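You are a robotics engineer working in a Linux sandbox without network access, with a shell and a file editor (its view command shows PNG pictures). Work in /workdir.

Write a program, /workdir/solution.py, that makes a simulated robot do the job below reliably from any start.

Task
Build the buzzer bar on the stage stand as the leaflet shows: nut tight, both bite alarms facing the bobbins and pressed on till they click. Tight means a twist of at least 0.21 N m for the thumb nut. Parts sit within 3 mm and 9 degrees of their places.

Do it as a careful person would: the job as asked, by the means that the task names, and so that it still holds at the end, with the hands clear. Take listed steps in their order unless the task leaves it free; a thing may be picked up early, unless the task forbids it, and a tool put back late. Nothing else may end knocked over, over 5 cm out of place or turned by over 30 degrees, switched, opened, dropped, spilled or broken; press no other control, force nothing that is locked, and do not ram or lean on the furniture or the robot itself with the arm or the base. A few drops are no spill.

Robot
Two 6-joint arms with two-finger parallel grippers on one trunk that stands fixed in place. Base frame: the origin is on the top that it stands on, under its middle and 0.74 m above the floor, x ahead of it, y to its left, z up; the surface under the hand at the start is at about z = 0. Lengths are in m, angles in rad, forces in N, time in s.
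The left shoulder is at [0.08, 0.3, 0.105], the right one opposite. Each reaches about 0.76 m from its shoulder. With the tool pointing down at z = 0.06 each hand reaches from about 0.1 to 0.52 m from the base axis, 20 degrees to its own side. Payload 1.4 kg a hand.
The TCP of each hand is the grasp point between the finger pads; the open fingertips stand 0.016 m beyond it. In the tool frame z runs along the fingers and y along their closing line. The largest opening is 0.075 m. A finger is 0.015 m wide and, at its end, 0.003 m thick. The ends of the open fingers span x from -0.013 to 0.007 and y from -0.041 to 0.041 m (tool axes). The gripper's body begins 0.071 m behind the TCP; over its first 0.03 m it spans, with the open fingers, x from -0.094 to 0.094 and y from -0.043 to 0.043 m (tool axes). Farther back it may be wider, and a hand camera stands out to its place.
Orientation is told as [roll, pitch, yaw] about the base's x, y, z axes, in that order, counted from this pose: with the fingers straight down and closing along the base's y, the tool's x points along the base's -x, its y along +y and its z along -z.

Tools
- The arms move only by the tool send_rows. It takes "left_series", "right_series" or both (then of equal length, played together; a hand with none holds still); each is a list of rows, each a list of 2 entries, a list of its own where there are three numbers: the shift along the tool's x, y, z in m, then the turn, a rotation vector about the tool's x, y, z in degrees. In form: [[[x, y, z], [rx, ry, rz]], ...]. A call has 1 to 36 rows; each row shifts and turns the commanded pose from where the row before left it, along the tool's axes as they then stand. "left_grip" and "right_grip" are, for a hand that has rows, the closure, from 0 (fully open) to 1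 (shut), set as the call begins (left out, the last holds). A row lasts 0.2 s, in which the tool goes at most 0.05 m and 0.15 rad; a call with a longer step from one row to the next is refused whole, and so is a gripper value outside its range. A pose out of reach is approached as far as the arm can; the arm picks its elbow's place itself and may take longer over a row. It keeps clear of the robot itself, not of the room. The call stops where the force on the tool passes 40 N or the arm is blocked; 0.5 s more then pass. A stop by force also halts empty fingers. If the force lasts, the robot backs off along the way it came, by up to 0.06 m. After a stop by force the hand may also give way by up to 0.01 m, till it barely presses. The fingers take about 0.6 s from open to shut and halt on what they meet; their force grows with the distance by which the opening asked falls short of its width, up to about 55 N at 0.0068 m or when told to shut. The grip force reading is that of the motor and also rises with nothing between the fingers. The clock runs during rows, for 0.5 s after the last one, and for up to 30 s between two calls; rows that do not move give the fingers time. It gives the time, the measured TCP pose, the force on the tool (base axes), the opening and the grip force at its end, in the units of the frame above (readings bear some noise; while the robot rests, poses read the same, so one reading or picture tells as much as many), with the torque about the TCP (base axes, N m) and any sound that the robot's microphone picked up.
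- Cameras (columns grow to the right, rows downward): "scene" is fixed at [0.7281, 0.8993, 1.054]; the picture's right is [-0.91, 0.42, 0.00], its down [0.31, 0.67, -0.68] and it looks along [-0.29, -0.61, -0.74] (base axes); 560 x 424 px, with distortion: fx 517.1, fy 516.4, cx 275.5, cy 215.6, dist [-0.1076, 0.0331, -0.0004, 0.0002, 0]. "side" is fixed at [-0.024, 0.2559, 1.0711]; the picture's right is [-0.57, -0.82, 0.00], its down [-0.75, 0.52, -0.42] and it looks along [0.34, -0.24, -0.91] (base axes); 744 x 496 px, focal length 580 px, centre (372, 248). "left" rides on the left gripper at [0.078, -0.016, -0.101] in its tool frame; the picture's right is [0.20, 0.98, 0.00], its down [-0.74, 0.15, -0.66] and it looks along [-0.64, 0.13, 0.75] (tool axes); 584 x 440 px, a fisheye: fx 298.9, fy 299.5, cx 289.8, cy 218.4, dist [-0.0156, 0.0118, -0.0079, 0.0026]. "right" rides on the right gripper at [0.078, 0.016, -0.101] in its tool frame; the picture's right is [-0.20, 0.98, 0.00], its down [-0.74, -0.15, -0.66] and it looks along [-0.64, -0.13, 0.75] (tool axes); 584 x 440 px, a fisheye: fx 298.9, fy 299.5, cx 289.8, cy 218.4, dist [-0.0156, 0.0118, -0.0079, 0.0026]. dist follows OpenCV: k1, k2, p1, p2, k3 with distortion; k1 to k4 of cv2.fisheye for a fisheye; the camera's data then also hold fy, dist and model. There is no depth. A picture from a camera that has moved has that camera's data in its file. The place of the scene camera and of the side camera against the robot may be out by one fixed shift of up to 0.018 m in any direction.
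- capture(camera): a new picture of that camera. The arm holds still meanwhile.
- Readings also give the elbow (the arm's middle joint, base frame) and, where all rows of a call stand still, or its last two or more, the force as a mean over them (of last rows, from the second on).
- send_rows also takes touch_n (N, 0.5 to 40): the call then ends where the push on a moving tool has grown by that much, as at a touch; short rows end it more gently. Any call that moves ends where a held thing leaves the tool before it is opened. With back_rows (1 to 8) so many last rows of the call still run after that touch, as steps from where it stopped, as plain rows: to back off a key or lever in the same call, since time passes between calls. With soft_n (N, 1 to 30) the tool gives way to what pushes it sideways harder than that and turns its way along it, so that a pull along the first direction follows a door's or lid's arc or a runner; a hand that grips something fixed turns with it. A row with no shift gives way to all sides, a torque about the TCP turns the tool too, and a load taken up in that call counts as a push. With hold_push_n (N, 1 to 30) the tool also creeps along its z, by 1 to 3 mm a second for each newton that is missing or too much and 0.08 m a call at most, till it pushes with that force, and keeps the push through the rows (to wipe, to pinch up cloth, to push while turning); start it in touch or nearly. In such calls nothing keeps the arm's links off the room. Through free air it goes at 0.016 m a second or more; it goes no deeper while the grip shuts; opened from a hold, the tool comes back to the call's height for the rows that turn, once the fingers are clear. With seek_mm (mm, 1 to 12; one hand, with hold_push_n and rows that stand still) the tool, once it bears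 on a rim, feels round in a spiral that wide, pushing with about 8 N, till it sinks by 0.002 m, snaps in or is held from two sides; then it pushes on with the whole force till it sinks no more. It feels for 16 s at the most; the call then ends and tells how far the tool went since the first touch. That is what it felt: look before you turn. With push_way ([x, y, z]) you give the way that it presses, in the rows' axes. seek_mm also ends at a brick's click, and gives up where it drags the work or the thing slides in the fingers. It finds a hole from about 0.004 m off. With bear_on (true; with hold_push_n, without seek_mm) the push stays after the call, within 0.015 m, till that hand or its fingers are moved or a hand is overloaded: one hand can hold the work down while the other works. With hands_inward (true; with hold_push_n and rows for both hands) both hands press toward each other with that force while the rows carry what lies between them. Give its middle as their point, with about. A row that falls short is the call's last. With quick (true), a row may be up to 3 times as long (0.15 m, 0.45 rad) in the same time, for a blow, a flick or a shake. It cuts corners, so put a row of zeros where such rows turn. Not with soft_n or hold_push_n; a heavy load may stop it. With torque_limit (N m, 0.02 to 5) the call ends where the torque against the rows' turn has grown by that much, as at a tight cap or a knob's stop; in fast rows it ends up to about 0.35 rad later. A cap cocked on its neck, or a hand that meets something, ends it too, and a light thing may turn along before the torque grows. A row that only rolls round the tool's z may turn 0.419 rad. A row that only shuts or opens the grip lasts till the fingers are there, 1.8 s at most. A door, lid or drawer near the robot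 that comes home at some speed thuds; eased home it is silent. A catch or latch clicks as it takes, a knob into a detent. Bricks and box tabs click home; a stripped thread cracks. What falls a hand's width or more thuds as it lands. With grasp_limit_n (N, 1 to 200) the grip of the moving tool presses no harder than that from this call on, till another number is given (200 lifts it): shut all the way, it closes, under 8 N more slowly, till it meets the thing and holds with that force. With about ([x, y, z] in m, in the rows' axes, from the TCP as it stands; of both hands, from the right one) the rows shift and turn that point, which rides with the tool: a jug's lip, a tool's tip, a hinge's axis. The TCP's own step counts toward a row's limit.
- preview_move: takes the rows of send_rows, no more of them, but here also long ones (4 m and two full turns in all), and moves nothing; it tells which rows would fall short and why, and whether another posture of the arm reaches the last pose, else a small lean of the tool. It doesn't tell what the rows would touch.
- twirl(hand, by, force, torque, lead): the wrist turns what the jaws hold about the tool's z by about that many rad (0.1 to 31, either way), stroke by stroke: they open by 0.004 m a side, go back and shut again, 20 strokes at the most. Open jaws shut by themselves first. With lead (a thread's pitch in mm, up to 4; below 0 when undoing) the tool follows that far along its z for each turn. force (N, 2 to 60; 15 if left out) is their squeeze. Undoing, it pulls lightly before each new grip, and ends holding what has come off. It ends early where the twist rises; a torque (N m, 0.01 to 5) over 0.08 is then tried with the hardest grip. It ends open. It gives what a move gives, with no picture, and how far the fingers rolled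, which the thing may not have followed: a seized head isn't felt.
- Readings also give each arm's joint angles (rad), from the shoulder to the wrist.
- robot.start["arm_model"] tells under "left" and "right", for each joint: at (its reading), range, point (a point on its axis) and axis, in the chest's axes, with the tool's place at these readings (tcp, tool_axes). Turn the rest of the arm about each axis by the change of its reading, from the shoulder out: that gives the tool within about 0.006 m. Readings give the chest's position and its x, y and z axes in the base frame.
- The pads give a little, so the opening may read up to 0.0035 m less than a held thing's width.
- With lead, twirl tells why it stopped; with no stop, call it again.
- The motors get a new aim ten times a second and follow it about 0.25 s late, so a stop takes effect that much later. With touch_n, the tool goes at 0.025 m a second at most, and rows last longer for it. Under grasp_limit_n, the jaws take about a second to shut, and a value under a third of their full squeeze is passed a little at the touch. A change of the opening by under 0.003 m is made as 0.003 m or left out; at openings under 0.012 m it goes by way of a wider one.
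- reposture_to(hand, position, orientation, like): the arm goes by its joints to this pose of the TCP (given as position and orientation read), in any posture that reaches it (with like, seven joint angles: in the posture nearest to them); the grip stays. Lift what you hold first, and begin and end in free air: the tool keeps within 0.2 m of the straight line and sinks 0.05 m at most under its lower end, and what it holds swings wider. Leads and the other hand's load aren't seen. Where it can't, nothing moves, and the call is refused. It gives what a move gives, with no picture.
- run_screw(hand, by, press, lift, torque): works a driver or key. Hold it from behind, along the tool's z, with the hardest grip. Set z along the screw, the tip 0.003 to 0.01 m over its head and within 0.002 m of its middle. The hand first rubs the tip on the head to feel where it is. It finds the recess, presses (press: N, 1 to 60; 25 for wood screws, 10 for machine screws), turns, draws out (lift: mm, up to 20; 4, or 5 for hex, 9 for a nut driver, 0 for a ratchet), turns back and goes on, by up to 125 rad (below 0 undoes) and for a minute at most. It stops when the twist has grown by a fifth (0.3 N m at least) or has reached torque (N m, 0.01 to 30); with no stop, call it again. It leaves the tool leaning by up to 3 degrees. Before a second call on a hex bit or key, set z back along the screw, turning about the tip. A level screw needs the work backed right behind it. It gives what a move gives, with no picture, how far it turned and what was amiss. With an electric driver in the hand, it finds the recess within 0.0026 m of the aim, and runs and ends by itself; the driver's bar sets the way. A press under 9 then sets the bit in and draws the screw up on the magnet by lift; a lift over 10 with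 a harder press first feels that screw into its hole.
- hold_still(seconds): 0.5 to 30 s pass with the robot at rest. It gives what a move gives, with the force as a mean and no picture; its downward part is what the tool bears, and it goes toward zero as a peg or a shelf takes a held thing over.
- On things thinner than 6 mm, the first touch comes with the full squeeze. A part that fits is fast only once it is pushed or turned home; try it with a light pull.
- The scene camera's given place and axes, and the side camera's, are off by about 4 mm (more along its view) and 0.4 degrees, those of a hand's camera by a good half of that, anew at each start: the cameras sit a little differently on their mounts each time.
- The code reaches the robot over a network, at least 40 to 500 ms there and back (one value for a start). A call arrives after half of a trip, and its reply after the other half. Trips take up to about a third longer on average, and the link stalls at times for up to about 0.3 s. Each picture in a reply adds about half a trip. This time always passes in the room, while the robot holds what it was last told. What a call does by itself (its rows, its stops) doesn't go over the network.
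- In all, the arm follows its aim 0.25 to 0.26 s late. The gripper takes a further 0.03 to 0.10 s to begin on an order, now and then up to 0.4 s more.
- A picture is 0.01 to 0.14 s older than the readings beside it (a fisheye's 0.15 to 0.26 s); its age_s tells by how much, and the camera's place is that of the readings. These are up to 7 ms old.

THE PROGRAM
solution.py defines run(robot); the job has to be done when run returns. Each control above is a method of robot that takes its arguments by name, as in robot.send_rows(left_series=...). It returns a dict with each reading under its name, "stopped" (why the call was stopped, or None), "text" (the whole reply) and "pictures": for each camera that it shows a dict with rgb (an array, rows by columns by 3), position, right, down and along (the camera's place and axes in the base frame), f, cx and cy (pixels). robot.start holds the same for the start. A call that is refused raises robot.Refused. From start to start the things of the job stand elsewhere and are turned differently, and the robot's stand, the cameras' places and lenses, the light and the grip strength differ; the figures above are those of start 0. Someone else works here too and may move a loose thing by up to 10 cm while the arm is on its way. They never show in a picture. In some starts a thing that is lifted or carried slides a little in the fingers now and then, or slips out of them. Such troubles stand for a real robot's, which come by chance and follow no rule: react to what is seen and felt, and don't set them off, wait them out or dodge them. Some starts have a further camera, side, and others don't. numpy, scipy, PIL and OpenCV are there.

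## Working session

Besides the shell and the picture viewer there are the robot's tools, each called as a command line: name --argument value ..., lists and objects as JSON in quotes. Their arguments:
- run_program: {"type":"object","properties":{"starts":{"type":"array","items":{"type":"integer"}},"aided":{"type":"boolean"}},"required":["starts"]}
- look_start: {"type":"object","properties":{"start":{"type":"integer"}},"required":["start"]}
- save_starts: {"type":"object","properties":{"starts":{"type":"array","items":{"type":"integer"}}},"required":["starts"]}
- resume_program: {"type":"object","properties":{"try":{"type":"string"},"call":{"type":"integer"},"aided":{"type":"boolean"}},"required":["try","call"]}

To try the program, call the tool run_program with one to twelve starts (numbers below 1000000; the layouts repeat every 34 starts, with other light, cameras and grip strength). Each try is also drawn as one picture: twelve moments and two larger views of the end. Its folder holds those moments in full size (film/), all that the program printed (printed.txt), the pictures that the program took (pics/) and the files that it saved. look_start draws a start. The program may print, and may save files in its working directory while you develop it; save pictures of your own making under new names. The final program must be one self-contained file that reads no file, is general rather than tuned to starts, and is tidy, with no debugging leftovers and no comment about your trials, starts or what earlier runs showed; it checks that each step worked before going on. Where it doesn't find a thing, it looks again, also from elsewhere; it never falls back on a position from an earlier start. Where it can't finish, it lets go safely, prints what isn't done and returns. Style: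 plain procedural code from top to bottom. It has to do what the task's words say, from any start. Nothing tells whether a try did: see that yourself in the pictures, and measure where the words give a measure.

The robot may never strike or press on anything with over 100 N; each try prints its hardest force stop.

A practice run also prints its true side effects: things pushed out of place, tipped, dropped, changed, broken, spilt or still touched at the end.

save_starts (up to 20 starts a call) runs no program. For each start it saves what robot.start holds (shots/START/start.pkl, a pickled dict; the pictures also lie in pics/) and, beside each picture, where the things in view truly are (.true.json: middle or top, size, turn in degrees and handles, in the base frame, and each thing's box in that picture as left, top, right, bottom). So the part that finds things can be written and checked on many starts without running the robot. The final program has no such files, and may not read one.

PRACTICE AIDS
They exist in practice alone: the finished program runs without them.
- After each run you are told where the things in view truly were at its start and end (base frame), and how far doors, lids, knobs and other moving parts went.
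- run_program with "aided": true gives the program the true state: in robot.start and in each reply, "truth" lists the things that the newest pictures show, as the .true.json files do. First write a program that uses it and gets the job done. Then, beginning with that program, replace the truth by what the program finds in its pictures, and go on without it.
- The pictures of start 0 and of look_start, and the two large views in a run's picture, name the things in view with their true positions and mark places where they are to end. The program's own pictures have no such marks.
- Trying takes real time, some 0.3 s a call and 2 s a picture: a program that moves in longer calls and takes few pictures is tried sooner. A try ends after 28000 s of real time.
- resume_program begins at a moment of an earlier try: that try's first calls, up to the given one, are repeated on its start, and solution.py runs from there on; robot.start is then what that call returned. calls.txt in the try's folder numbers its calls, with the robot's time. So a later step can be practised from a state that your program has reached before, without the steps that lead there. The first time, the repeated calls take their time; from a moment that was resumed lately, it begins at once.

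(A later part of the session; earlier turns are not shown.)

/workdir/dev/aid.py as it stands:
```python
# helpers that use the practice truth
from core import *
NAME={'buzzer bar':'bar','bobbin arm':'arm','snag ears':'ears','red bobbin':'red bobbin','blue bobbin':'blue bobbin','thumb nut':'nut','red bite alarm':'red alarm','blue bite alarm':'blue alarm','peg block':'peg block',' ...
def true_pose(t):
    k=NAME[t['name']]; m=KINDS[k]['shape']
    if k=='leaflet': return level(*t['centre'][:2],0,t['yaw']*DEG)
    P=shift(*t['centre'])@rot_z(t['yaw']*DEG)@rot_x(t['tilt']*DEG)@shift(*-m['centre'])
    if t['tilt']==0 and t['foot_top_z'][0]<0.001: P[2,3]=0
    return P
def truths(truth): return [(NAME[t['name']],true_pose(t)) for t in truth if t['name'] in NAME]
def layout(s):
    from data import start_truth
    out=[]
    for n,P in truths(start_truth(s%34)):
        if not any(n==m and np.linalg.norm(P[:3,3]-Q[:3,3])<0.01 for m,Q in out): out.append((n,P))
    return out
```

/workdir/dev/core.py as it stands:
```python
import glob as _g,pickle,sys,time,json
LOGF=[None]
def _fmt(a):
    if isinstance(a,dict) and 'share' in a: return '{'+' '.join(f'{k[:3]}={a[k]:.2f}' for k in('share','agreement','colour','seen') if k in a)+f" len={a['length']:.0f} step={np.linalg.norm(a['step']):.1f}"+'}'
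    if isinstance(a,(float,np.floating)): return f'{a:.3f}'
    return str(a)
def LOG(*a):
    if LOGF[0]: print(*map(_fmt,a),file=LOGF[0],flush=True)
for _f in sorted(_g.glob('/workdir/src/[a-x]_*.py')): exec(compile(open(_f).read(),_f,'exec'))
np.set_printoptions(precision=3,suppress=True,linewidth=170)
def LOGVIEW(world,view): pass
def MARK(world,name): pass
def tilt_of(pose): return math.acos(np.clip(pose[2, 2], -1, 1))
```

```bash
cd /workdir; cat src/l_work.py src/m_run.py
```

```text
# ---------------------------------------------------------------- picking up and putting down

SQUEEZE = 35


def rename_twin(world, thing, pose):
    """Takes a twin of a thing's pose as its pose."""
    put(world, thing, pose, np.zeros(6), pose, twist_of(world, thing))


def aim_error(arm, tool):
    step = to_step(inv(tool_of(arm)) @ tool)
    return np.linalg.norm(step[:3]) + 0.03 * np.linalg.norm(step[3:])


def attach(world, arm, thing, grip):
    """Notes that a thing is in a hand, where the closing fingers have centred it and, as far as they can, squared it."""
    tool = tool_of(arm)
    follows = adjoint(inv(tool)) @ (twist_of(world, thing) - arm_twist(world, arm, tool_of))
    off = to_step(inv(tool) @ thing["pose"] @ grip["pose"]) * [1, 0, 1, 0, 1, 0]
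    spread = np.r_[np.array([0.8, 0.4, 0.6]) * MM, np.array([1.0, 1.5, 1.5]) * DEG] + grip["askew"] * np.array([0.005] * 3 + [0.6, 0.2, 0.6])
    put(world, thing, from_step(off) @ inv(grip["pose"]), spread, shift(0, 0, 0.008), follows, arm["hand"])
    arm.update(load=thing, grip=grip, held=arm["opening"], studied=False)


def lose(world, arm):
    """Notes that the thing in a hand has left it for somewhere below."""
    thing = arm["load"]
    pose = pose_of(world, thing)
    put(world, thing, level(*pose[:2, 3], 0, yaw_of(pose)), np.r_[[0.005] * 2, 0.0002, 0.005, 0.005, 0.2], shift(*pose[:2, 3]))
    thing.update(sure=False, sights=0, fallen=True)
    arm["load"] = None
    LOG("LOST", thing["name"])


def holding(world, arm):
    if arm["load"] and arm["opening"] < 0.6 * arm["held"]:
        lose(world, arm)
    return arm["load"] is not None


def look_at_load(world, arm):
    """Looks how a thing sits in the hand, where it may have slid. Tells whether it is still there."""
    if holding(world, arm):
        look(world, arm)
    return arm["load"] is not None


def pick_up(world, thing, hold):
    """Takes a thing from the table, checking its place on the way. Tells whether it is lifted in the hand."""
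    arm, grip = hold["arm"], hold["grip"]
    rename_twin(world, thing, hold["pose"])
    planned = thing["pose"] @ grip["pose"]
    LOG("PICK", thing["name"], arm["hand"], hold["cost"], hold["opening"], grip["askew"], to_step(grip["pose"]), planned[:3, 3])
    if not go(world, arm, joints_to(arm, backed(planned, STAND_OFF))[0], min(hold["opening"], OPEN)):
        return False
    for distance in (0.016, 0.006):
        look(world, arm)
        tool = thing["pose"] @ grip["pose"]
        change = to_step(inv(planned) @ tool)
        if not just_seen(world, thing):
            thing.update(sights=min(thing["sights"], 1))
        if not just_seen(world, thing) or np.linalg.norm(change[:3]) > 0.008 or np.linalg.norm(change[3:]) > 0.2:
            LOG("pick: not there", change)
            return False
        if not glide(world, arm, backed(tool, distance), 1.0, 0.008):
            return False
    for trim in (0.8, 0.6, 0.6):
        if trim == 0.8 or aim_error(arm, tool) > 0.0012:
            glide(world, arm, tool, trim)
    LOG("at grip", to_step(inv(tool) @ tool_of(arm)) * 1000, world["reply"][arm["hand"] + "_ft_force"])
    if aim_error(arm, tool) < 0.004:
        send(world, arm, [], 0.0, grasp_limit_n=SQUEEZE)
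        LOG("closed", arm["opening"] * 1000, grip["width"] * 1000, world["reply"][arm["hand"] + "_finger_force"])
        if -0.0045 - 0.02 * grip["askew"] < arm["opening"] - grip["width"] < 0.004 + 0.02 * grip["askew"] and arm["opening"] > 0.001:
            attach(world, arm, thing, grip)
            look(world, arm)
            glide(world, arm, lifted(tool, LIFT))
            return holding(world, arm)
    let_go(world, arm, hold["opening"])
    loosen(world, thing, *play_of(thing, 3))
    return False


def let_go(world, arm, opening):
    """Opens a hand and draws it back."""
    tool = tool_of(arm)
    send(world, arm, [], min(opening, OPEN))
    arm["load"] = None
    return glide(world, arm, backed(tool, STAND_OFF), pace=0.008, rest=2)


def anywhere(world, arm):
    """A way to leave the thing in a hand on the table, as near as can be."""
    thing = arm["load"]
    places = np.vstack([free_places(world, thing, rest) for rest in rests_for(world, thing)])
    now = pose_of(world, thing)
    turn = np.array([np.linalg.norm(to_step(inv(now) @ place)[3:]) for place in places])
    for k in np.argsort(np.linalg.norm(places[:, :2, 3] - now[:2, 3], axis=1) + 0.1 * turn)[:150]:
        hold = holds(world, thing, places[k], LIFT)[0]
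        if hold["cost"] < 0.6:
            return hold
    return None


def put_down(world, arm, places=()):
    """Sets the thing in a hand on the table, at one of some poses if it can. Tells whether the hand is empty."""
    thing = arm["load"]
    for place in [*places, None, None, None]:
        hold = None if place is None else holds(world, thing, place, LIFT)[0]
        hold = hold if hold and hold["cost"] < np.inf else anywhere(world, arm)
        LOG("PUT", thing["name"], hold and hold["pose"][:3, 3])
        if hold and go(world, arm, joints_to(arm, lifted(hold["pose"], LIFT) @ inv(thing["pose"]))[0]):
            look_at_load(world, arm)
        elif holding(world, arm):
            continue
        if not holding(world, arm):
            return True
        tool = hold["pose"] @ inv(thing["pose"])
        if joints_to(arm, tool)[1] > 0 and glide(world, arm, lifted(tool, 0.006), 1.0):
            glide(world, arm, lifted(tool, -0.0015), 0.8, 0.003)
            if not holding(world, arm):
                return True
            pose = pose_of(world, thing)
            rest, twin = rest_of(thing, hold["pose"])
            flat = pose @ inv(hold["pose"]) @ twin @ inv(thing["rests"][rest])
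            LOG("down", to_step(inv(hold["pose"]) @ pose) * 1000, world["reply"][arm["hand"] + "_ft_force"])
            thing["fallen"] = rest >= thing["usual"]
            lay(world, thing, rest, [*flat[:2, 3], yaw_of(flat)], twist_of(world, thing), pose[:3, 3] + UP, 0.002)
            let_go(world, arm, hold["opening"])
            look(world, arm)
            thing["sights"] = thing["sights"] if just_seen(world, thing) else 0
            return True
    return False


# ---------------------------------------------------------------- fitting a part on its post

def seat_of(world, step):
    return step["on"]["pose"] @ shift(*step["at"])


def off_seat(world, step, thing):
    """The shift and turn from a part's seat to the part."""
    return to_step(inv(seat_of(world, step)) @ pose_of(world, thing))


def tool_over(world, step, thing, height, wiggle=np.zeros(6)):
    return seat_of(world, step) @ shift(0, 0, height) @ from_step(wiggle) @ inv(thing["pose"])


def line_up(world, arm, step, watched):
    """Brings the hole of the part in a hand just over the end of its post, with the other hand's camera if that watches."""
    thing, top = arm["load"], step["top"]
    for height in (0.005, 0.002):
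        if watched:
            loosen(world, thing, *play_of(thing, 0.7))
            arm["studied"] = False
        if not look_at_load(world, arm):
            return False
        if watched:
            look(world, partner(world, arm))
        if not glide(world, arm, tool_over(world, step, thing, top + height), 1.0, rest=2):
            return False
        LOG("lined", off_seat(world, step, thing) * 1000)
    for _ in range(5):
        if np.hypot(*off_seat(world, step, thing)[:2]) < 0.0007:
            break
        glide(world, arm, tool_over(world, step, thing, top + 0.002), 0.6)
        LOG("lined", off_seat(world, step, thing) * 1000)
    return holding(world, arm)


def lower(world, arm, step, heights, most):
    """Lowers a part through heights over its seat till it lags by the most allowed. Tells how high it got."""
    thing = arm["load"]
    for height in heights:
        moved_on = glide(world, arm, tool_over(world, step, thing, height), pace=0.0025, rest=0)
        if not holding(world, arm):
            return np.inf
        off = off_seat(world, step, thing)
        LOG("lower", height * 1000, off * 1000, world["reply"][arm["hand"] + "_ft_force"])
        if not moved_on or off[2] - height > most:
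            break
    return off[2]


def slide_on(world, arm, step, reach):
    """Slides the part in a hand down its post, and wiggles it so far where it sticks. Tells whether it gets to its stop."""
    thing, height = arm["load"], step["top"] + 0.002
    for _ in range(4):
        height = lower(world, arm, step, np.r_[np.arange(height - 0.005, step["stop"], -0.004), step["stop"] - 0.002], 0.003)
        if height < step["stop"] + 0.003 or height == np.inf:
            break
        for a in np.arange(1, 9) * math.pi / 4:
            wiggle = np.r_[math.cos(a) * reach, math.sin(a) * reach, 0, 0, 0, math.sin(2 * a) * 0.05]
            glide(world, arm, tool_over(world, step, thing, height - 0.003, wiggle), rest=0)
            LOG("wiggle", off_seat(world, step, thing) * 1000, world["reply"][arm["hand"] + "_ft_force"])
            if not holding(world, arm):
                return False
            if off_seat(world, step, thing)[2] < height - 0.002:
                break
        else:
            return False
        height = off_seat(world, step, thing)[2]
    return height < step["stop"] + 0.003


def note_seated(world, step, lean, height=0.0):
    """Notes that a part is on its seat, or so high above it, where it may lean by some degrees."""
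    pose = seat_of(world, step) @ shift(0, 0, height)
    spread = np.r_[np.array([0.3, 0.3, 0.5 + 0.2 * lean]) * MM, np.array([lean, lean, 2.0]) * DEG]
    put(world, step["part"], pose, spread, pose, twist_of(world, step["on"]))
    step["part"].update(seat=step, last=0, fallen=False)


def confirm(world, step, since=0):
    """Looks till a part has been seen on its seat since a given look. Tells whether it has."""
    thing = step["part"]
    for _ in range(3):
        if thing["last"] <= since:
            middle = carry(thing["pose"], [thing["shape"]["centre"]])
            arm = go_look(world, list(world["arms"].values()), middle, lambda sharp: sharp ** 2, (0.18, 0.26))
            if arm:
                look(world, arm)
    off = off_seat(world, step, thing)
    LOG("SEATED", thing["name"], thing["last"] > since, off[:3] * 1000, off[3:] / DEG)
    return thing["last"] > since and np.linalg.norm(off[:3] - UP * step["stop"] / 2) < 0.004 + step["stop"] / 2


def fit_on(world, arm, step):
    """Puts the part in a hand on its post and lets go. Tells whether it got there; if not, the hand may still hold it."""
    thing = arm["load"]
    hold = holds(world, thing, seat_of(world, step), step["top"] + HOVER)[0]
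    LOG("FIT", thing["name"], hold["cost"])
    if hold["cost"] == np.inf:
        return False
    twin = inv(hold["pose"]) @ seat_of(world, step)
    follows = adjoint(inv(tool_of(arm))) @ (twist_of(world, thing) - arm_twist(world, arm, tool_of))
    put(world, thing, thing["pose"] @ twin, np.zeros(6), np.eye(4), follows, arm["hand"])
    for part in world["things"]:
        if part["seat"]:
            loosen(world, part, *play_of(part, 0.5))
    above, home = tool_over(world, step, thing, step["top"] + HOVER), tool_over(world, step, thing, 0)
    if not go(world, arm, joints_to(arm, above)[0]) or not holding(world, arm):
        return False
    watched = watch(world, arm, [above, home, backed(home, STAND_OFF)])
    for reach in (0.002, 0.003, 0.004):
        if not line_up(world, arm, step, watched):
            return False
        MARK(world, "lined")
        world["clicked"] = False
        if slide_on(world, arm, step, reach) and ("alarm" not in thing["name"] or press_home(world, arm, step)):
            note_seated(world, step, 0.7 if step["stop"] > 0.002 else 3.5, step["stop"] * (thing["name"] == "nut"))
            let_go(world, arm, hold["opening"])
            look(world, partner(world, arm) if watched else arm)
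            return True
        if not holding(world, arm):
            return False
        glide(world, arm, tool_over(world, step, thing, step["top"] + 0.007), rest=2)
        loosen(world, thing, *play_of(thing, 1))
    glide(world, arm, tool_over(world, step, thing, step["top"] + HOVER), rest=2)
    return False


def press_home(world, arm, step):
    """Presses the alarm in a hand down its post, harder and harder till it clicks. Tells whether it did."""
    thing = arm["load"]
    send(world, arm, [], 0.0, grasp_limit_n=200)
    for depth in np.arange(0.002, 0.036, 0.003):
        if world["clicked"] or not holding(world, arm) or world["reply"][arm["hand"] + "_ft_force"][2] > 34:
            break
        if not glide(world, arm, tool_over(world, step, thing, -depth), rest=2):
            break
        LOG("press", depth, off_seat(world, step, thing) * 1000, world["reply"][arm["hand"] + "_ft_force"])
    if holding(world, arm):
        glide(world, arm, tool_over(world, step, thing, off_seat(world, step, thing)[2] - 0.001))
    return world["clicked"] and holding(world, arm)


# ---------------------------------------------------------------- tightening the nut

NUT_OPENING = 0.046
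FIRM = 0.38


def nut_stroke(world, step):
    """The arm, and its tool poses told from the nut's seat, for the longest clockwise stroke with little lean."""
    offers, yaws = [], np.arange(44, -44, -1) * 0.14
    for arm in world["arms"].values():
        scene = scene_for(world, arm, [step["part"]], other_arm=False)
        for grip in GRIPS["nut"]:
            tools = seat_of(world, step) @ shift(0, 0, 0.003) @ rot_z(yaws) @ grip["pose"]
            q, margin = joints_to(arm, tools)
            free = np.flatnonzero((margin > 0.1) & (room(arm, q, scene, NUT_OPENING) > 0.001))
            for run in np.split(free, np.flatnonzero(np.diff(free) > 1) + 1):
                run = run[np.cumsum(joints_to(arm, lifted(tools[run], 0.025))[1] > 0.05) > 0][:23]
                offers.append((len(run) - 40 * grip["effort"], arm, inv(seat_of(world, step)) @ tools[run]))
    return max(offers, key=lambda offer: offer[0])[1:]


def sweep(world, arm, tools, **more):
    return send(world, arm, tool_at(arm["hand"], joints_to(arm, tools)[0]), **more)


def wring(world, arm, step, start):
    """Turns the nut on by small steps till it resists firmly. Tells the greatest twist that was read."""
    most = 0.0
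    for angle in np.arange(1, 11) * 0.03:
        sweep(world, arm, (seat_of(world, step) @ rot_z(-angle) @ start)[None], rest=3)
        lever = tool_of(arm)[:3, 3] - seat_of(world, step)[:3, 3]
        twist = world["reply"][arm["hand"] + "_ft_torque"][2] + np.cross(lever, world["reply"][arm["hand"] + "_ft_force"])[2]
        most = max(most, twist)
        LOG("wring", angle, yaw_of(tool_of(arm) @ inv(seat_of(world, step) @ start)), twist, arm["opening"], world["reply"][arm["hand"] + "_finger_force"])
        if most > FIRM + 0.12:
            break
    return most


def tighten(world, step):
    """Turns the nut down stroke by stroke. Tells whether it ends on the bar with a firm twist."""
    nut, (arm, tools) = step["part"], nut_stroke(world, step)
    LOG("STROKE", arm["hand"], len(tools), tilt_of(tools[0] @ DOWN) / DEG)
    make_way(world, arm, seat_of(world, step) @ tools[::5])
    if not go(world, arm, joints_to(arm, lifted(seat_of(world, step) @ tools[0], 0.025))[0], NUT_OPENING):
        return False
    look(world, arm)
    glide(world, arm, seat_of(world, step) @ tools[0])
    snug = tight = False
    for stroke in range(40):
        send(world, arm, [], 0.0, grasp_limit_n=200)
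        if snug:
            MARK(world, "snug")
            snug = tight = wring(world, arm, step, tools[0]) > FIRM
        else:
            snug = not sweep(world, arm, seat_of(world, step) @ tools[1:], torque_limit=0.25)
        here = np.argmin([aim_error(arm, tool) for tool in seat_of(world, step) @ tools])
        LOG("turned", stroke, here, world["reply"][arm["hand"] + "_ft_force"], world["reply"][arm["hand"] + "_ft_torque"])
        send(world, arm, [arm["aim"]] * 3 + list(tool_at(arm["hand"], joints_to(arm, seat_of(world, step) @ tools[here::-1])[0])), NUT_OPENING)
        loosen(world, nut, np.array([0, 0, 0.0007, 0, 0, 0]), nut["pose"])
        nut["pose"] = nut["pose"] @ shift(0, 0, -0.00125 * 0.14 * here / (2 * math.pi))
        if snug or stroke % 5 == 4:
            note_seated(world, named(world, "bar")[0]["seat"], 0.7 if tight else 3.5)
            look(world, arm)
            LOG("NUT", off_seat(world, step, nut) * 1000)
        if tight:
            break
    glide(world, arm, lifted(seat_of(world, step) @ tools[0], 0.025))
    return tight and off_seat(world, step, nut)[2] < 0.002


# ---------------------------------------------------------------- the job

def loose_parts(world):
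    return [thing for thing in world["things"] if thing["name"] in GRIPS and not thing["seat"] and not thing["holder"]]


def carry_out(world, thing, plan, step):
    """Does one planned move, and remembers where it fails. Tells whether it seated the part."""
    take, leave, seating = plan
    arm, tools = take["arm"], [hold["pose"] @ hold["grip"]["pose"] for hold in (take, leave)]
    make_way(world, arm, tools)
    taken = pick_up(world, thing, take)
    if taken and seating and fit_on(world, arm, step):
        return True
    stuck = not taken or aim_error(arm, lifted(tools[0], LIFT)) < 0.015
    if thing["sure"] and (seating or not taken):
        thing["failures"].append((arm["hand"], tools[0 if stuck else 1]))
    if holding(world, arm):
        put_down(world, arm, [leave["pose"]] * (not seating) + [take["pose"]] * bool(stuck))
    return False


def move_aside(world, thing, steps):
    step = next(step for step in steps if step["part"] is thing)
    for _ in range(3):
        if not survey(world, [thing], 20):
            return False
        before = thing["pose"][:2, 3]
        plan = plan_for(world, thing, step["nominal"], step["top"] + HOVER, aside=True)
        if plan is None:
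            return False
        carry_out(world, thing, plan, step)
        if np.linalg.norm(thing["pose"][:2, 3] - plan[1]["pose"][:2, 3]) < 0.02:
            return True
    return False


def unblock(world, thing, step, steps):
    """Moves aside the loose part that is most in the way of taking a thing or of seating it."""
    stuck = np.isinf(costs_of(holds(world, thing, thing["pose"], LIFT)).min())
    pose, rise = (thing["pose"], LIFT) if stuck else (step["nominal"], step["top"] + HOVER)
    offers = []
    for other in loose_parts(world):
        if other is not thing and other["pose"] is not None and np.linalg.norm(other["pose"][:2, 3] - pose[:2, 3]) < 0.22:
            apart = np.linalg.norm(other["pose"][:2, 3] - pose[:2, 3])
            without = dict(world, things=[t for t in world["things"] if t is not other])
            offers.append((min(costs_of(holds(without, thing, pose, rise, not stuck)).min(), 5) + apart, other))
    return any(move_aside(world, other, steps) for _, other in sorted(offers, key=lambda offer: offer[0])[:2])


def assign_parts(world):
    """The leaflet's steps with the parts that they take, of a pair each to the nearer side."""
    stand, leaflet = named(world, "stand")[0], named(world, "leaflet")[0]
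    if (inv(stand["pose"]) @ leaflet["pose"])[1, 3] < 0:
        rename_twin(world, stand, stand["pose"] @ rot_z(math.pi))
    steps = []
    for name, on, at, top, stop in STEPS:
        free = [thing for thing in named(world, name) if not any(thing is step["part"] for step in steps)]
        part = min(free, key=lambda thing: 0 if thing["pose"] is None else (inv(stand["pose"]) @ thing["pose"])[0, 3])
        at = np.array(at) * MM
        steps.append(dict(part=part, on=stand if on is None else steps[on]["part"], at=at, top=top * MM,
                          stop=stop * MM, nominal=(stand["pose"] if on is None else steps[on]["nominal"]) @ shift(*at)))
    return steps


def clear_site(world, steps):
    """Moves aside the parts that the growing set would hem in, or that would be in the way of its building."""
    for number, step in enumerate(steps[1:], 1):
        thing = step["part"]
        built = [(earlier["part"]["shape"], earlier["nominal"], 0.0) for earlier in steps[:number]]
        if thing["sure"] and np.linalg.norm(thing["pose"][:2, 3] - steps[0]["nominal"][:2, 3]) < 0.25:
            now, later = (costs_of(holds(world, thing, thing["pose"], LIFT, more=more)).min() for more in ((), built))
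            in_way = gaps(thing["shape"], np.array([lifted(thing["pose"], up) for up in (0, 0.03, 0.06, 0.09)]), hulls(built)).min() < 0.012
            LOG("site", thing["name"], now, later, in_way)
            if (in_way or later > min(now + 0.7, 3)) and not move_aside(world, thing, steps):
                unblock(world, thing, step, steps)
                move_aside(world, thing, steps)


def fell_on_post(world, step):
    """Whether a part that slipped out right over its post is seen to have slid down it."""
    thing = step["part"]
    if thing["sure"] or "alarm" in thing["name"] or np.hypot(*off_seat(world, step, thing)[:2]) > 0.006:
        return False
    note_seated(world, step, 3.5, step["stop"] * (thing["name"] == "nut"))
    return True


def do_step(world, step, steps):
    """Finds a step's part and fits it, with as many moves as it takes. Tells whether it is seen to be in its place."""
    thing = step["part"]
    for _ in range(14):
        survey(world, [part for part in loose_parts(world) if not part["sure"]], 4)
        if overdue(world) or thing["holder"] or not survey(world, [thing], 26):
            return False
        plan = plan_for(world, thing, seat_of(world, step), step["top"] + HOVER)
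        if plan is None:
            LOG("no plan", thing["name"])
            thing["sights"] = 0
            unblock(world, thing, step, steps)
        elif carry_out(world, thing, plan, step) or fell_on_post(world, step):
            for earlier in steps if "alarm" in thing["name"] else ():
                if earlier["part"]["seat"] and earlier is not step and (earlier["at"][:2] == step["at"][:2]).all():
                    note_seated(world, earlier, 0.7)
            if confirm(world, step):
                return thing["name"] != "nut" or tighten(world, step) or tighten(world, step)
            thing.update(seat=None, sure=False, sights=0, fallen=True)
    return False


def get_ready(world):
    for arm in world["arms"].values():
        rise(world, arm)
    for arm in world["arms"].values():
        look(world, arm)
    survey(world, world["things"], 12)
    ready = survey(world, [thing for thing in world["things"] if thing["name"] != "peg block"], 36)
    for thing in named(world, "leaflet") + named(world, "stand"):
        thing["sights"] += 4
    return ready


def build(world):
    """Does the leaflet's steps in their order, and checks the whole set at the end. Tells what is left undone."""
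    if not get_ready(world):
        return ["the whole set; not found: " + ", ".join(t["name"] for t in world["things"] if not t["sure"])]
    steps = assign_parts(world)
    clear_site(world, steps)
    for number, step in enumerate(steps):
        if not do_step(world, step, steps):
            return [later["part"]["name"] for later in steps[number:]]
    undone, since = [], world["looks"]
    for step in steps:
        thing = step["part"]
        if not confirm(world, step, since):
            if "bobbin" in thing["name"]:
                thing.update(seat=None, sure=False, sights=0, fallen=True)
            if thing["seat"] or not do_step(world, step, steps):
                undone.append(thing["name"] + " (not seen in its place)")
    return undone


def stand_down(world):
    """Puts down whatever is still held and takes both hands clear."""
    for arm in world["arms"].values():
        if holding(world, arm):
            put_down(world, arm)
    for arm in world["arms"].values():
        go(world, arm, parked(arm))


def run(robot):
    world = new_world(robot)
    try:
        undone = build(world)
    except robot.Refused as refusal:
        undone = [f"the rest of the set, since a move was refused: {refusal}"]
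    stand_down(world)
    print("Not done: " + "; ".join(undone) if undone else "The buzzer bar is built.")
```

```bash
cd /workdir; cat dev/lg.sh dev/devtail.txt dev/build.py dev/harness.py dev/cu.py; ls runs | tail -15
```

```text
#!/bin/bash
# short log of a run
grep -v '^   seen\|^   vague\|^look\|^found\|^lined\|^lower\|^wring\|^turned\|TRUTH\|^   shifted\|^at grip\|^site\|^   ON\|^wiggle\|taken\|^closed\|^down\|^press\|^go\|^watch' /workdir/runs/$1/log.txt | sed 's/^\(PICK [a-z ]* [0-9.]*\) .*\(\[[^[]*\]\)$/\1 \2/' | uniq -c | sed 's/^ *1 //' | cut -c1-${2:-90}


# ---- development logging
import faulthandler, os, pickle, time
np.set_printoptions(precision=3, suppress=True, linewidth=170)
LOGF = [None]
def tilt_of(pose): return math.acos(np.clip(pose[2, 2], -1, 1))
def _fmt(a):
    if isinstance(a,dict) and 'share' in a: return '{'+' '.join(f'{k[:3]}={a[k]:.2f}' for k in('share','agreement','colour','seen') if k in a)+f" len={a['length']:.0f} step={np.linalg.norm(a['step']):.1f}"+'}'
    return f'{a:.3f}' if isinstance(a,(float,np.floating)) else str(a)
def LOG(*a): print(*map(_fmt,a),file=LOGF[0],flush=True)
class Counted:
    def __init__(s,robot,n=0): s.r=robot; s.n=n; s.start=robot.start; s.Refused=robot.Refused; s.truth=None
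    def __getattr__(s,k):
        f=getattr(s.r,k)
        def g(**a):
            s.n+=1; r=f(**a); s.truth=r.get('truth') or s.truth
            if r.get('heard'): LOG('HEARD',s.n,r['heard'])
            return r
        return g
def LOGVIEW(world,view):
    arm=view['arm']; os.makedirs('views',exist_ok=True); R=world['robot']
    S=[(t['name'],pose_of(world,t),t['sure'],t['last']==world['looks']) for t in world['things'] if t['pose'] is not None]
    pic=dict(view['picture']); pic['rgb']=cv2.imencode('.png',pic['rgb'])[1]
    pickle.dump(dict(pic=pic,C=camera_of(arm),things=S,truth=R.truth,n=R.n,t=world['reply'].get('t'),hand=arm['hand'],tool=tool_of(arm),opening=arm['opening']),open(f"views/{world['looks']:03d}.pkl",'wb'))
def MARK(world,name):
    R=world['robot']; os.makedirs('marks',exist_ok=True); LOG('MARK',name,R.n,world['reply'].get('t'),'look',world['looks'])
    strip=lambda t:{k:t.pop(k) for k in list(t) if k in('shape','rests') or isinstance(k,tuple)}
    kept=[strip(t) for t in world['things']+[world['probe']]]
    pickle.dump(dict(world,robot=None,reply={k:v for k,v in world['reply'].items() if k!='pictures'}),open(f'marks/{R.n}.pkl','wb'))
    for t,k in zip(world['things']+[world['probe']],kept): t.update(k)
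_do_step,_run=do_step,run
def do_step(world,step,steps):
    world['steps']=steps; MARK(world,'step '+step['part']['name']); done=_do_step(world,step,steps)
    if not done: MARK(world,'FAILED')
    return done
def run(robot):
    faulthandler.dump_traceback_later(4200,exit=True); LOGF[0]=open('log.txt','w'); _run(Counted(robot)); LOG('END cpu',time.process_time())
# src -> solution.py; "log" keeps the dev logging (not for the final program); further args are extra tails
import glob,re,sys,ast
text=open('/workdir/src/0_head.txt').read()+''.join(open(f).read() for f in sorted(glob.glob('/workdir/src/[a-x]_*.py')))
clean=re.sub(r'^ *(LOG|LOGVIEW|MARK)\(.*\n','',text,flags=re.M)
names=[n.name for n in ast.parse(clean).body if isinstance(n,ast.FunctionDef)]
print(len(clean.split('\n')),'lines; unused:',[n for n in names if len(re.findall(r'\b'+n+r'\b',clean))<2 and n!='run'],'twice:',{n for n in names if names.count(n)>1},'longest',max(map(len,clean.split('\n'))))
out=text+''.join(open('/workdir/dev/'+f).read() for f in ['devtail.txt']+sys.argv[2:]) if sys.argv[1:2]==['log'] else clean
ast.parse(out); open('/workdir/solution.py','w').write(out)
# dev only: logging, checkpoints, comparison with the truth
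import sys,os; sys.path.insert(0,'/workdir/dev')
import core
from core import *
from aid import truths,NAME
class Counted:
    def __init__(s,robot,n=0): s.r=robot; s.n=n; s.start=robot.start; s.Refused=robot.Refused; s.truth=None
    def __getattr__(s,k):
        f=getattr(s.r,k)
        def g(**a):
            s.n+=1; r=f(**a); s.truth=r.get('truth') or s.truth
            new={k:v for k,v in r.items() if not k.startswith(('left','right','chest')) and k not in('t','text','stopped','pictures','truth','taken') and not k.startswith('stopped')}
            if new: LOG('EXTRA',s.n,new)
            return r
        return g
LAST={}
def logview(world,view):
    arm=view['arm']; C=camera_of(arm); os.makedirs('views',exist_ok=True); R=world['robot']
    S=[(t['name'],pose_of(world,t),t['sure'],t['last']==world['looks']) for t in world['things'] if t['pose'] is not None]
    pic=dict(view['picture']); pic['rgb']=cv2.imencode('.png',pic['rgb'])[1]
    pickle.dump(dict(pic=pic,C=C,things=S,truth=R.truth,n=R.n,t=world['reply'].get('t'),hand=arm['hand'],tool=tool_of(arm),opening=arm['opening']),open(f"views/{world['looks']:03d}.pkl",'wb'))
    if R.truth:
        for t in world['things']:
            if t['seat'] and t['last']==world['looks'] and t is [x['part'] for x in world['steps'] if x['part']['seat']][-1]:
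                c=[x for x in R.truth if NAME.get(x['name'])==t['name']]
                if c:
                    x=min(c,key=lambda x:np.linalg.norm(x['centre']-t['pose'][:3,3])); LOG('   ON',t['name'],x['centre'],x['yaw'],x['tilt'],x['foot_top_z'],'est z',t['pose'][2,3]*1000)
    if R.truth and arm['load']:
        t=arm['load']; T=truths(R.truth); P=pose_of(world,t)
        ref=[x for x in named(world,'bar') if x is not t and x['seat']]
        c=[Q for n,Q in T if n==t['name']]
        if c:
            mid=[t['shape']['centre']]; Q=min(c,key=lambda Q:np.linalg.norm(Q[:3,3]-P[:3,3])); d=carry(P,mid)[0]-carry(Q,mid)[0]
            B=[Q for n,Q in T if n=='bar']; m=[KINDS['bar']['shape']['centre']]
            e=d-(carry(ref[0]['pose'],m)[0]-carry(B[0],m)[0]) if ref and B else d*np.nan
            LOG('   TRUTH',t['name'],'abs',d*1e3,'rel',e*1e3,'tilt',round(tilt_of(P)/DEG,1),round(tilt_of(Q)/DEG,1),'dyaw',round(wrap(yaw_of(P)-yaw_of(Q))/DEG,1))
def mark(world,name):
    R=world['robot']; os.makedirs('marks',exist_ok=True); LOG('MARK',name,R.n,world['reply'].get('t'))
    strip=lambda t:{k:t.pop(k) for k in list(t) if k in('shape','rests') or isinstance(k,tuple)}
    kept=[strip(t) for t in world['things']+[world['probe']]]
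    pickle.dump(dict(world,robot=None,reply={k:v for k,v in world['reply'].items() if k!='pictures'}),open(f'marks/{R.n}.pkl','wb'))
    for t,k in zip(world['things']+[world['probe']],kept): t.update(k)
core.LOGVIEW=logview; core.MARK=mark
def begin(robot):
    LOGF[0]=open('log.txt','w'); return new_world(Counted(robot))
def load(robot,folder,n):
    LOGF[0]=open('log.txt','w'); world=pickle.load(open(f'/workdir/runs/{folder}/marks/{n}.pkl','rb')); world['robot']=Counted(robot,n)
    for t in world['things']+[world['probe']]: t.update(KINDS[t['name']])
    return world
def job(world,upto=99):
    if 'steps' not in world:
        LOG('READY',get_ready(world)); world['steps']=assign_parts(world); mark(world,'ready')
    if not world.get('cleared'):
        clear_site(world,world['steps']); world['cleared']=True
    for k,step in enumerate(world['steps'][:upto]):
        if step['part']['seat']: continue
        mark(world,f'step {k} {step["part"]["name"]}')
        if not do_step(world,step,world['steps']): print('failed',k); LOG('FAILED',k); return
    mark(world,'end')
import faulthandler
def watchdog(seconds): faulthandler.dump_traceback_later(seconds,exit=True)
_begin,_load=begin,load
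def begin(robot,seconds=2700): watchdog(seconds); return _begin(robot)
def load(robot,folder,n,seconds=1800): watchdog(seconds); return _load(robot,folder,n)
import glob
def marks(run): return sorted(int(os.path.basename(f)[:-4]) for f in glob.glob(f'/workdir/runs/{run}/marks/*.pkl'))
def getw(run,n):
    world=pickle.load(open(f'/workdir/runs/{run}/marks/{n}.pkl','rb')); world.setdefault('leniency',0)
    for t in world['things']+[world['probe']]: t.update(KINDS[t['name']]); t.setdefault('fallen',False); t.setdefault('hint',None)
    return world
# close-ups: cu.py run name view... [-h half] [-n px] [-p plain]
import sys; sys.path.insert(0,'/workdir/dev')
from harness import *
import view as V, hand0
def getv(run,n):
    d=pickle.load(open(f'/workdir/runs/{run}/views/{int(n):03d}.pkl','rb')); d['pic']['rgb']=cv2.imdecode(d['pic']['rgb'],1); return d
def closeups(run,name,n,half=None,px=400,near=None):
    d=getv(run,n); p=d['pic']; Ci=inv(d['C'])
    T=[(nm,Ci@P) for nm,P,_,_ in d['things']]
    at=d['tool'][:3,3] if near is None else np.array(near)
    P=min((P for nm,P,_,_ in d['things'] if nm==name),key=lambda P:np.linalg.norm(P[:3,3]-at)); sh=KINDS[name]['shape']
    im,warp=hand0.closeup(p,carry(Ci@P,[sh['centre']])[0],half or sh['size']*1.3,px,up=d['C'][2,:3])
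    plain=im.copy(); H=[(s,Ci@Q) for s,Q in hand_bodies(d['hand'],d['tool'],d['opening'])]
    for nm,Q in T:
        if nm!='leaflet': hand0.draw(im,p,KINDS[nm]['shape'],Q,[(KINDS[m]['shape'],R) for m,R in T if R is not Q],warp,(0,255,0) if nm==name else (255,0,255))
    cv2.putText(plain,str(n),(4,14),0,0.5,(255,255,0))
    return plain,im
if __name__=='__main__':
    a=sys.argv[1:]; o={}
    while a[-2:-1] and a[-2].startswith('-'): o[a[-2]]=float(a[-1]); a=a[:-2]
    R=[closeups(a[0],a[1],n,o.get('-h'),int(o.get('-n',400))) for n in a[2:]]
    V.save(V.grid([r[0] for r in R]+[r[1] for r in R],len(R)))
015_start5
016_start0
017_start1
018_start18
018_start36
018_start39
018_start67
019_start103
019_start104
019_start105
019_start106
019_start107
019_start108
019_start109
019_start134
```

```bash
cd /workdir; sed -n '/MARK step nut/,$p' runs/019_start104/log.txt | grep -v '^   seen\|^   vague' | cut -c1-190 | head -90
```

```text
MARK step nut 78 130.900 look 28
go right 0.334
PICK nut left 0.378 0.038 0.000 [ 0.001  0.     0.018 -0.    -3.054 -0.   ] [ 0.25  -0.12   0.018]
go left 0.765
look 29 left
look 30 left
at grip [ 0.241  0.403 -0.294  4.342 -1.933 -2.045] [0.6, -0.4, 1.0]
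closed 28.300 29.400 33.600
look 31 left
FIT nut 0.470
go left 0.372
watch 0.327 0.792 0.834 0.197
go right 0.459
look 32 left
look 33 right
lined [ 1.613 -0.295 20.547 -0.266 -7.117  2.652]
look 34 left
look 35 right
   shifted nut {sha=0.82 agr=0.43 col=0.00 see=0.69 len=114 step=2.5}
lined [ 1.985  0.106 16.335  2.431  0.497 -0.353]
lined [ 1.173 -0.449 16.246  2.489  0.369  0.583]
lined [-0.189  0.697 17.156  2.539  0.201  0.502]
lined [ 0.164  0.766 17.154  2.513  0.236  0.487]
lined [-0.039 -0.896 16.187 -3.729 -3.059  2.092]
lined [-0.298 -0.185 16.789 -3.735 -3.094  2.042]
MARK lined 101 169.400 look 35
lower 12.000 [-0.312 -0.606 13.392 -3.729 -3.134  1.993] [3.7, -2.0, 6.2]
lower 6.000 [ 0.83  -0.228 11.934  9.471  2.667 -0.308] [-0.3, 0.8, 14.1]
wiggle [ 3.392  0.315  9.281 -7.559 -5.678 23.192] [1.2, -0.2, 1.8]
lower 6.000 [ 1.375  0.063  5.469 -1.765 -2.431 -1.578] [2.0, -3.0, 0.7]
look 36 right
found red bobbin [ 0.138  0.373 -1.184] [0. 0. 1.] 2.403 {sha=0.85 agr=0.73 col=0.81 see=1.00 len=144 step=2.1}
go left 0.065
look 37 left
go left 0.123
look 38 left
go left 0.120
look 39 left
SEATED nut False [-0. -0.  8.] [0. 0. 0.]
go left 0.208
look 40 left
go right 0.240
look 41 right
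go left 0.426
look 42 left
go right 0.354
look 43 right
go right 0.111
look 44 right
go left 0.174
look 45 left
go left 0.327
look 46 left
go right 0.069
look 47 right
go right 0.067
look 48 right
go left 0.160
look 49 left
go right 0.135
look 50 right
go left 0.255
look 51 left
   shifted red bobbin {sha=0.81 agr=0.60 col=0.48 see=1.00 len=256 step=5.1}
go left 0.588
look 52 left
go right 0.123
look 53 right
go left 0.792
look 54 left
go right 0.080
look 55 right
go left 0.350
look 56 left
go right 0.141
look 57 right
go left 0.112
look 58 left
go left 0.067
look 59 left
go right 0.080
look 60 right
go right 0.059
look 61 right
go left 0.182
look 62 left
go left 0.680
look 63 left
go left 1.217
look 64 left
```

```bash
cd /workdir; python3 dev/cu.py 019_start104 nut 32 33 34 35 36 -h 0.04 -n 360; sed -n '/^look 32/,/^look 37/p' runs/019_start104/log.txt | grep 'nut\|bar\|stand\|look' | cut -c1-150; sed -n '95,112p' runs/019_start104/calls.txt | cut -c1-160
```

```text
look 32 left
   seen stand True 0.975 173.540 0.152 {sha=0.85 agr=0.87 col=0.00 see=1.00 len=981 step=2.2}
   seen bar True 0.635 277.530 0.132 {sha=0.80 agr=0.69 col=0.00 see=0.64 len=579 step=1.5}
   seen nut True 0.698 67.243 0.062 {sha=0.88 agr=0.85 col=0.00 see=0.65 len=171 step=0.3}
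look 33 right
   seen stand True 0.471 125.212 -0.105 {sha=0.73 agr=-0.17 col=0.00 see=0.15 len=127 step=1.2}
   seen bar True 0.880 176.291 0.066 {sha=0.81 agr=0.20 col=0.00 see=0.85 len=604 step=1.1}
   seen nut True 0.465 32.819 0.111 {sha=0.93 agr=0.68 col=0.00 see=0.50 len=75 step=1.9}
look 34 left
   seen stand True 0.975 179.669 0.130 {sha=0.83 agr=0.81 col=0.00 see=1.00 len=992 step=1.5}
   seen bar True 0.622 288.259 0.137 {sha=0.81 agr=0.68 col=0.00 see=0.63 len=587 step=1.6}
   seen nut True 0.721 66.488 0.084 {sha=0.90 agr=0.84 col=0.00 see=0.64 len=168 step=0.5}
look 35 right
   seen stand True 0.487 125.046 -0.136 {sha=0.70 agr=-0.19 col=0.00 see=0.13 len=108 step=0.5}
   seen bar True 0.722 176.647 0.067 {sha=0.80 agr=0.25 col=0.00 see=0.82 len=575 step=0.8}
   shifted nut {sha=0.82 agr=0.43 col=0.00 see=0.69 len=114 step=2.5}
   seen nut True 0.581 37.328 0.060 {sha=0.88 agr=0.91 col=0.00 see=0.57 len=102 step=3.0}
MARK lined 101 169.400 look 35
look 36 right
   vague stand True 0.494 125.019 -0.193 {sha=0.66 agr=-0.30 col=0.00 see=0.08 len=62 step=0.2}
   seen bar True 0.967 176.934 0.059 {sha=0.80 agr=0.21 col=0.00 see=0.93 len=669 step=1.1}
   vague nut True 1.000 46.467 -0.736 {sha=0.32 agr=-0.87 col=0.00 see=1.00 len=149 step=3.9}
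look 37 left
95 162.3 s capture
96 164.5 s send_rows
97 165.4 s send_rows
98 166.4 s send_rows
99 167.4 s send_rows
100 168.4 s send_rows
101 169.4 s send_rows
102 170.6 s send_rows
103 171.8 s send_rows
104 172.5 s send_rows
105 173.5 s send_rows
106 174.5 s send_rows
107 176.5 s send_rows
108 176.6 s capture
109 178.8 s send_rows
110 179.8 s send_rows
111 179.8 s capture
112 182.2 s send_rows
```

View /workdir/pics/a.png

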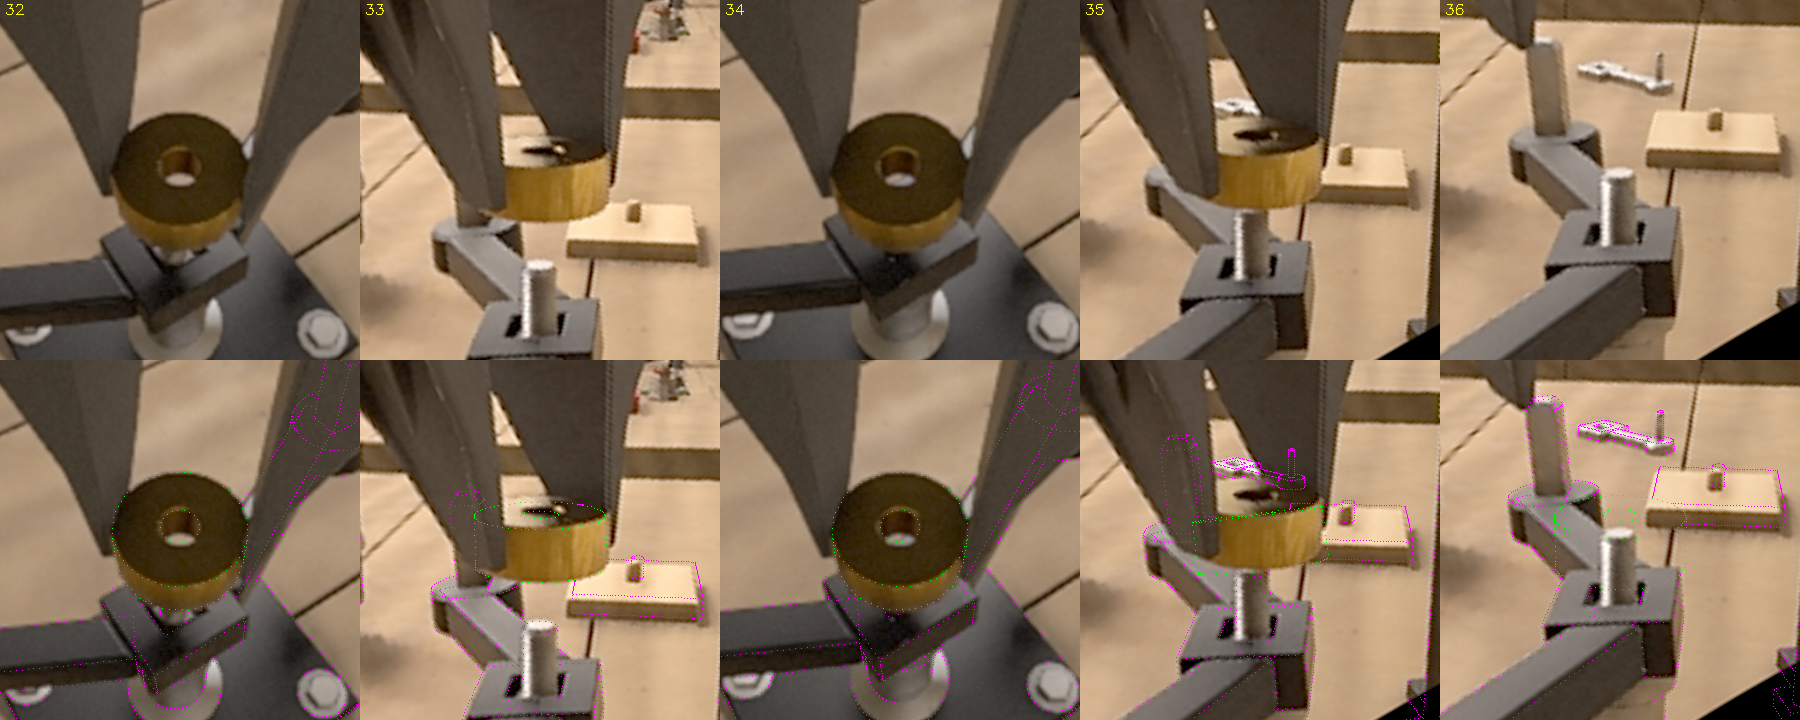

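```bash
cd /workdir; sed -n '/MARK step arm/,$p' runs/019_start105/log.txt | grep -v '^   seen\|^   vague\|^go ' | cut -c1-130 | awk '/SEATED arm False/{print; exit} {print}' | grep -v '^wiggle' | head -90
```

```text
MARK step arm 317 820.900 look 119
look 120 left
found arm [ 0.208 -0.183 -2.808] [0. 0. 1.] 2.634 {sha=0.90 agr=0.84 col=0.00 see=0.83 len=405 step=1.0}
look 121 left
PICK arm left 0.058 0.048 0.000 [-0.    -0.003  0.018 -2.082  2.082  0.274] [0.383 0.319 0.019]
look 122 left
look 123 left
at grip [-0.614  0.294 -0.078 -0.837  2.454  4.084] [-0.6, -1.1, 0.8]
closed 25.000 25.600 32.900
look 124 left
FIT arm 0.302
watch 0.391 0.833 0.998 0.224
look 125 left
look 126 right
   shifted ears {sha=0.63 agr=0.58 col=0.00 see=0.47 len=287 step=4.0}
found red bobbin [ 0.409  0.102 -0.351] [0. 0. 1.] 2.581 {sha=0.85 agr=0.82 col=0.79 see=1.00 len=187 step=1.4}
lined [-0.869 -0.289 35.107 -2.16  -2.017  2.697]
look 127 left
look 128 right
   shifted arm {sha=0.09 agr=-0.51 col=0.00 see=0.46 len=158 step=1.7}
lined [  0.227  -5.084  32.393 -23.639  -0.261   1.184]
lined [  0.45   -4.608  31.727 -14.673  -2.426  -1.936]
lined [  0.379  -4.223  31.438 -12.729  -5.157   0.171]
lined [  0.026  -3.2    30.624 -10.764  -2.452   1.077]
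lined [ -0.159  -2.299  30.789 -17.774  -1.031   2.546]
lined [  0.183  -2.148  27.665 -17.771   2.404   1.176]
MARK lined 343 872.300 look 128
lower 27.000 [  0.212  -2.148  26.47  -12.627   7.032  -4.688] [-9.3, 9.5, 14.7]
lower 23.000 [ 0.018 -2.328 23.685 -5.512 10.189 -7.99 ] [-10.8, 9.8, 16.7]
lower 19.000 [ -0.351  -0.958  21.484   1.669  15.951 -12.353] [-14.9, 14.3, 26.3]
lower 15.000 [ -0.468   0.812  20.403  12.755  18.794 -16.568] [-16.7, 16.1, 25.3]
look 129 left
   shifted bar {sha=0.74 agr=0.63 col=0.00 see=0.83 len=816 step=6.9}
   shifted arm {sha=0.51 agr=0.15 col=0.00 see=0.89 len=314 step=1.9}
found red bobbin [0.374 0.012 0.241] [0. 0. 1.] 2.363 {sha=0.84 agr=0.79 col=0.94 see=1.00 len=204 step=1.0}
look 130 right
hint blue alarm [0.271 0.054 1.764] [ 0. -1.  0.] 1.087 {sha=0.75 agr=0.63 col=0.74 see=1.00 len=247 step=2.2}
lined [-0.496 12.68  39.098 46.954 -2.11   5.092]
look 131 left
   shifted blue bobbin {sha=0.54 agr=0.45 col=0.17 see=1.00 len=53 step=1.4}
look 132 right
   shifted arm {sha=0.19 agr=-0.36 col=0.00 see=0.36 len=130 step=1.4}
lined [ 1.303  0.655 32.997 -2.261  4.421  0.077]
lined [ 0.564 -0.095 32.627 -2.266  2.947 -1.382]
MARK lined 363 897.100 look 132
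lower 27.000 [ 1.155 -0.099 31.386 14.188 -6.137 -5.1  ] [-4.4, 2.9, 11.8]
look 133 left
look 134 right
lined [ 1.701 -1.267 34.442  7.705 -7.904 -0.028]
look 135 left
look 136 right
lined [-0.172  0.083 32.776  0.394  2.215  2.386]
MARK lined 379 916.600 look 136
lower 27.000 [-0.938 -0.865 27.17  -4.67   1.283  0.873] [1.3, -1.3, 1.4]
lower 23.000 [ 0.377 -0.525 23.623 -2.884  2.164 -1.902] [1.9, -0.2, 0.7]
lower 19.000 [ 0.176 -0.882 18.709 -2.985  2.114 -2.02 ] [0.8, -0.3, 1.4]
lower 15.000 [-0.534 -1.075 14.902 -4.051  2.094 -0.107] [4.5, -3.5, 1.9]
lower 11.000 [-0.199 -1.121 11.184 -4.16   2.091 -0.187] [2.2, -1.0, 1.1]
lower 7.000 [-0.385 -0.993  6.671 -4.234  2.063 -0.252] [5.3, -3.9, 2.0]
lower 3.000 [ 0.046 -0.585  3.448 -2.318  2.927 -1.934] [-0.8, -0.3, 1.9]
lower -2.000 [-0.257 -1.098  0.958 -2.368  1.072 -0.738] [1.6, -1.3, 10.7]
look 137 right
look 138 left
SEATED arm True [-0.039  0.068  0.779] [ 3.847  3.359 -0.736]
MARK step arm 393 935.800 look 138
look 139 right
   shifted arm {sha=0.23 agr=0.02 col=0.00 see=1.00 len=232 step=1.9}
found blue bobbin [ 0.317 -0.048 -1.282] [0. 0. 1.] 2.210 {sha=0.76 agr=0.79 col=0.92 see=1.00 len=294 step=1.0}
found arm [0.408 0.7   0.243] [0. 0. 1.] 2.286 {sha=0.76 agr=1.00 col=0.00 see=1.00 len=84 step=2.1}
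look 140 left
   shifted arm {sha=0.35 agr=-0.01 col=0.00 see=0.79 len=315 step=3.7}
look 141 left
hint blue alarm [ 0.212  0.01  -1.498] [0.    0.927 0.375] 1.079 {sha=0.60 agr=0.91 col=0.84 see=0.99 len=409 step=6.5}
found blue bobbin [ 0.252 -0.109  3.546] [0. 0. 1.] 2.573 {sha=0.83 agr=0.85 col=0.96 see=1.00 len=176 step=1.6}
look 142 left
found red alarm [ 0.298  0.375 -2.381] [0. 0. 1.] 2.275 {sha=0.94 agr=0.72 col=0.79 see=1.00 len=310 step=3.7}
look 143 left
look 144 right
found red bobbin [ 0.409  0.095 -1.701] [0. 0. 1.] 2.746 {sha=0.86 agr=0.83 col=0.80 see=1.00 len=190 step=2.0}
found blue bobbin [ 0.318 -0.053 -1.55 ] [0. 0. 1.] 2.451 {sha=0.82 agr=0.72 col=0.52 see=1.00 len=247 step=1.2}
hint arm [ 0.564 -0.03   2.476] [0. 0. 1.] 1.057 {sha=0.43 agr=0.94 col=0.00 see=0.65 len=147 step=3.1}
look 145 left
look 146 right
   shifted blue bobbin {sha=0.84 agr=0.81 col=0.96 see=0.72 len=156 step=5.2}
look 147 right
found arm [ 0.432  0.296 -2.274] [0. 0. 1.] 2.184 {sha=0.59 agr=0.79 col=0.00 see=1.00 len=225 step=1.2}
look 148 left
look 149 left
look 150 left
look 151 left
```

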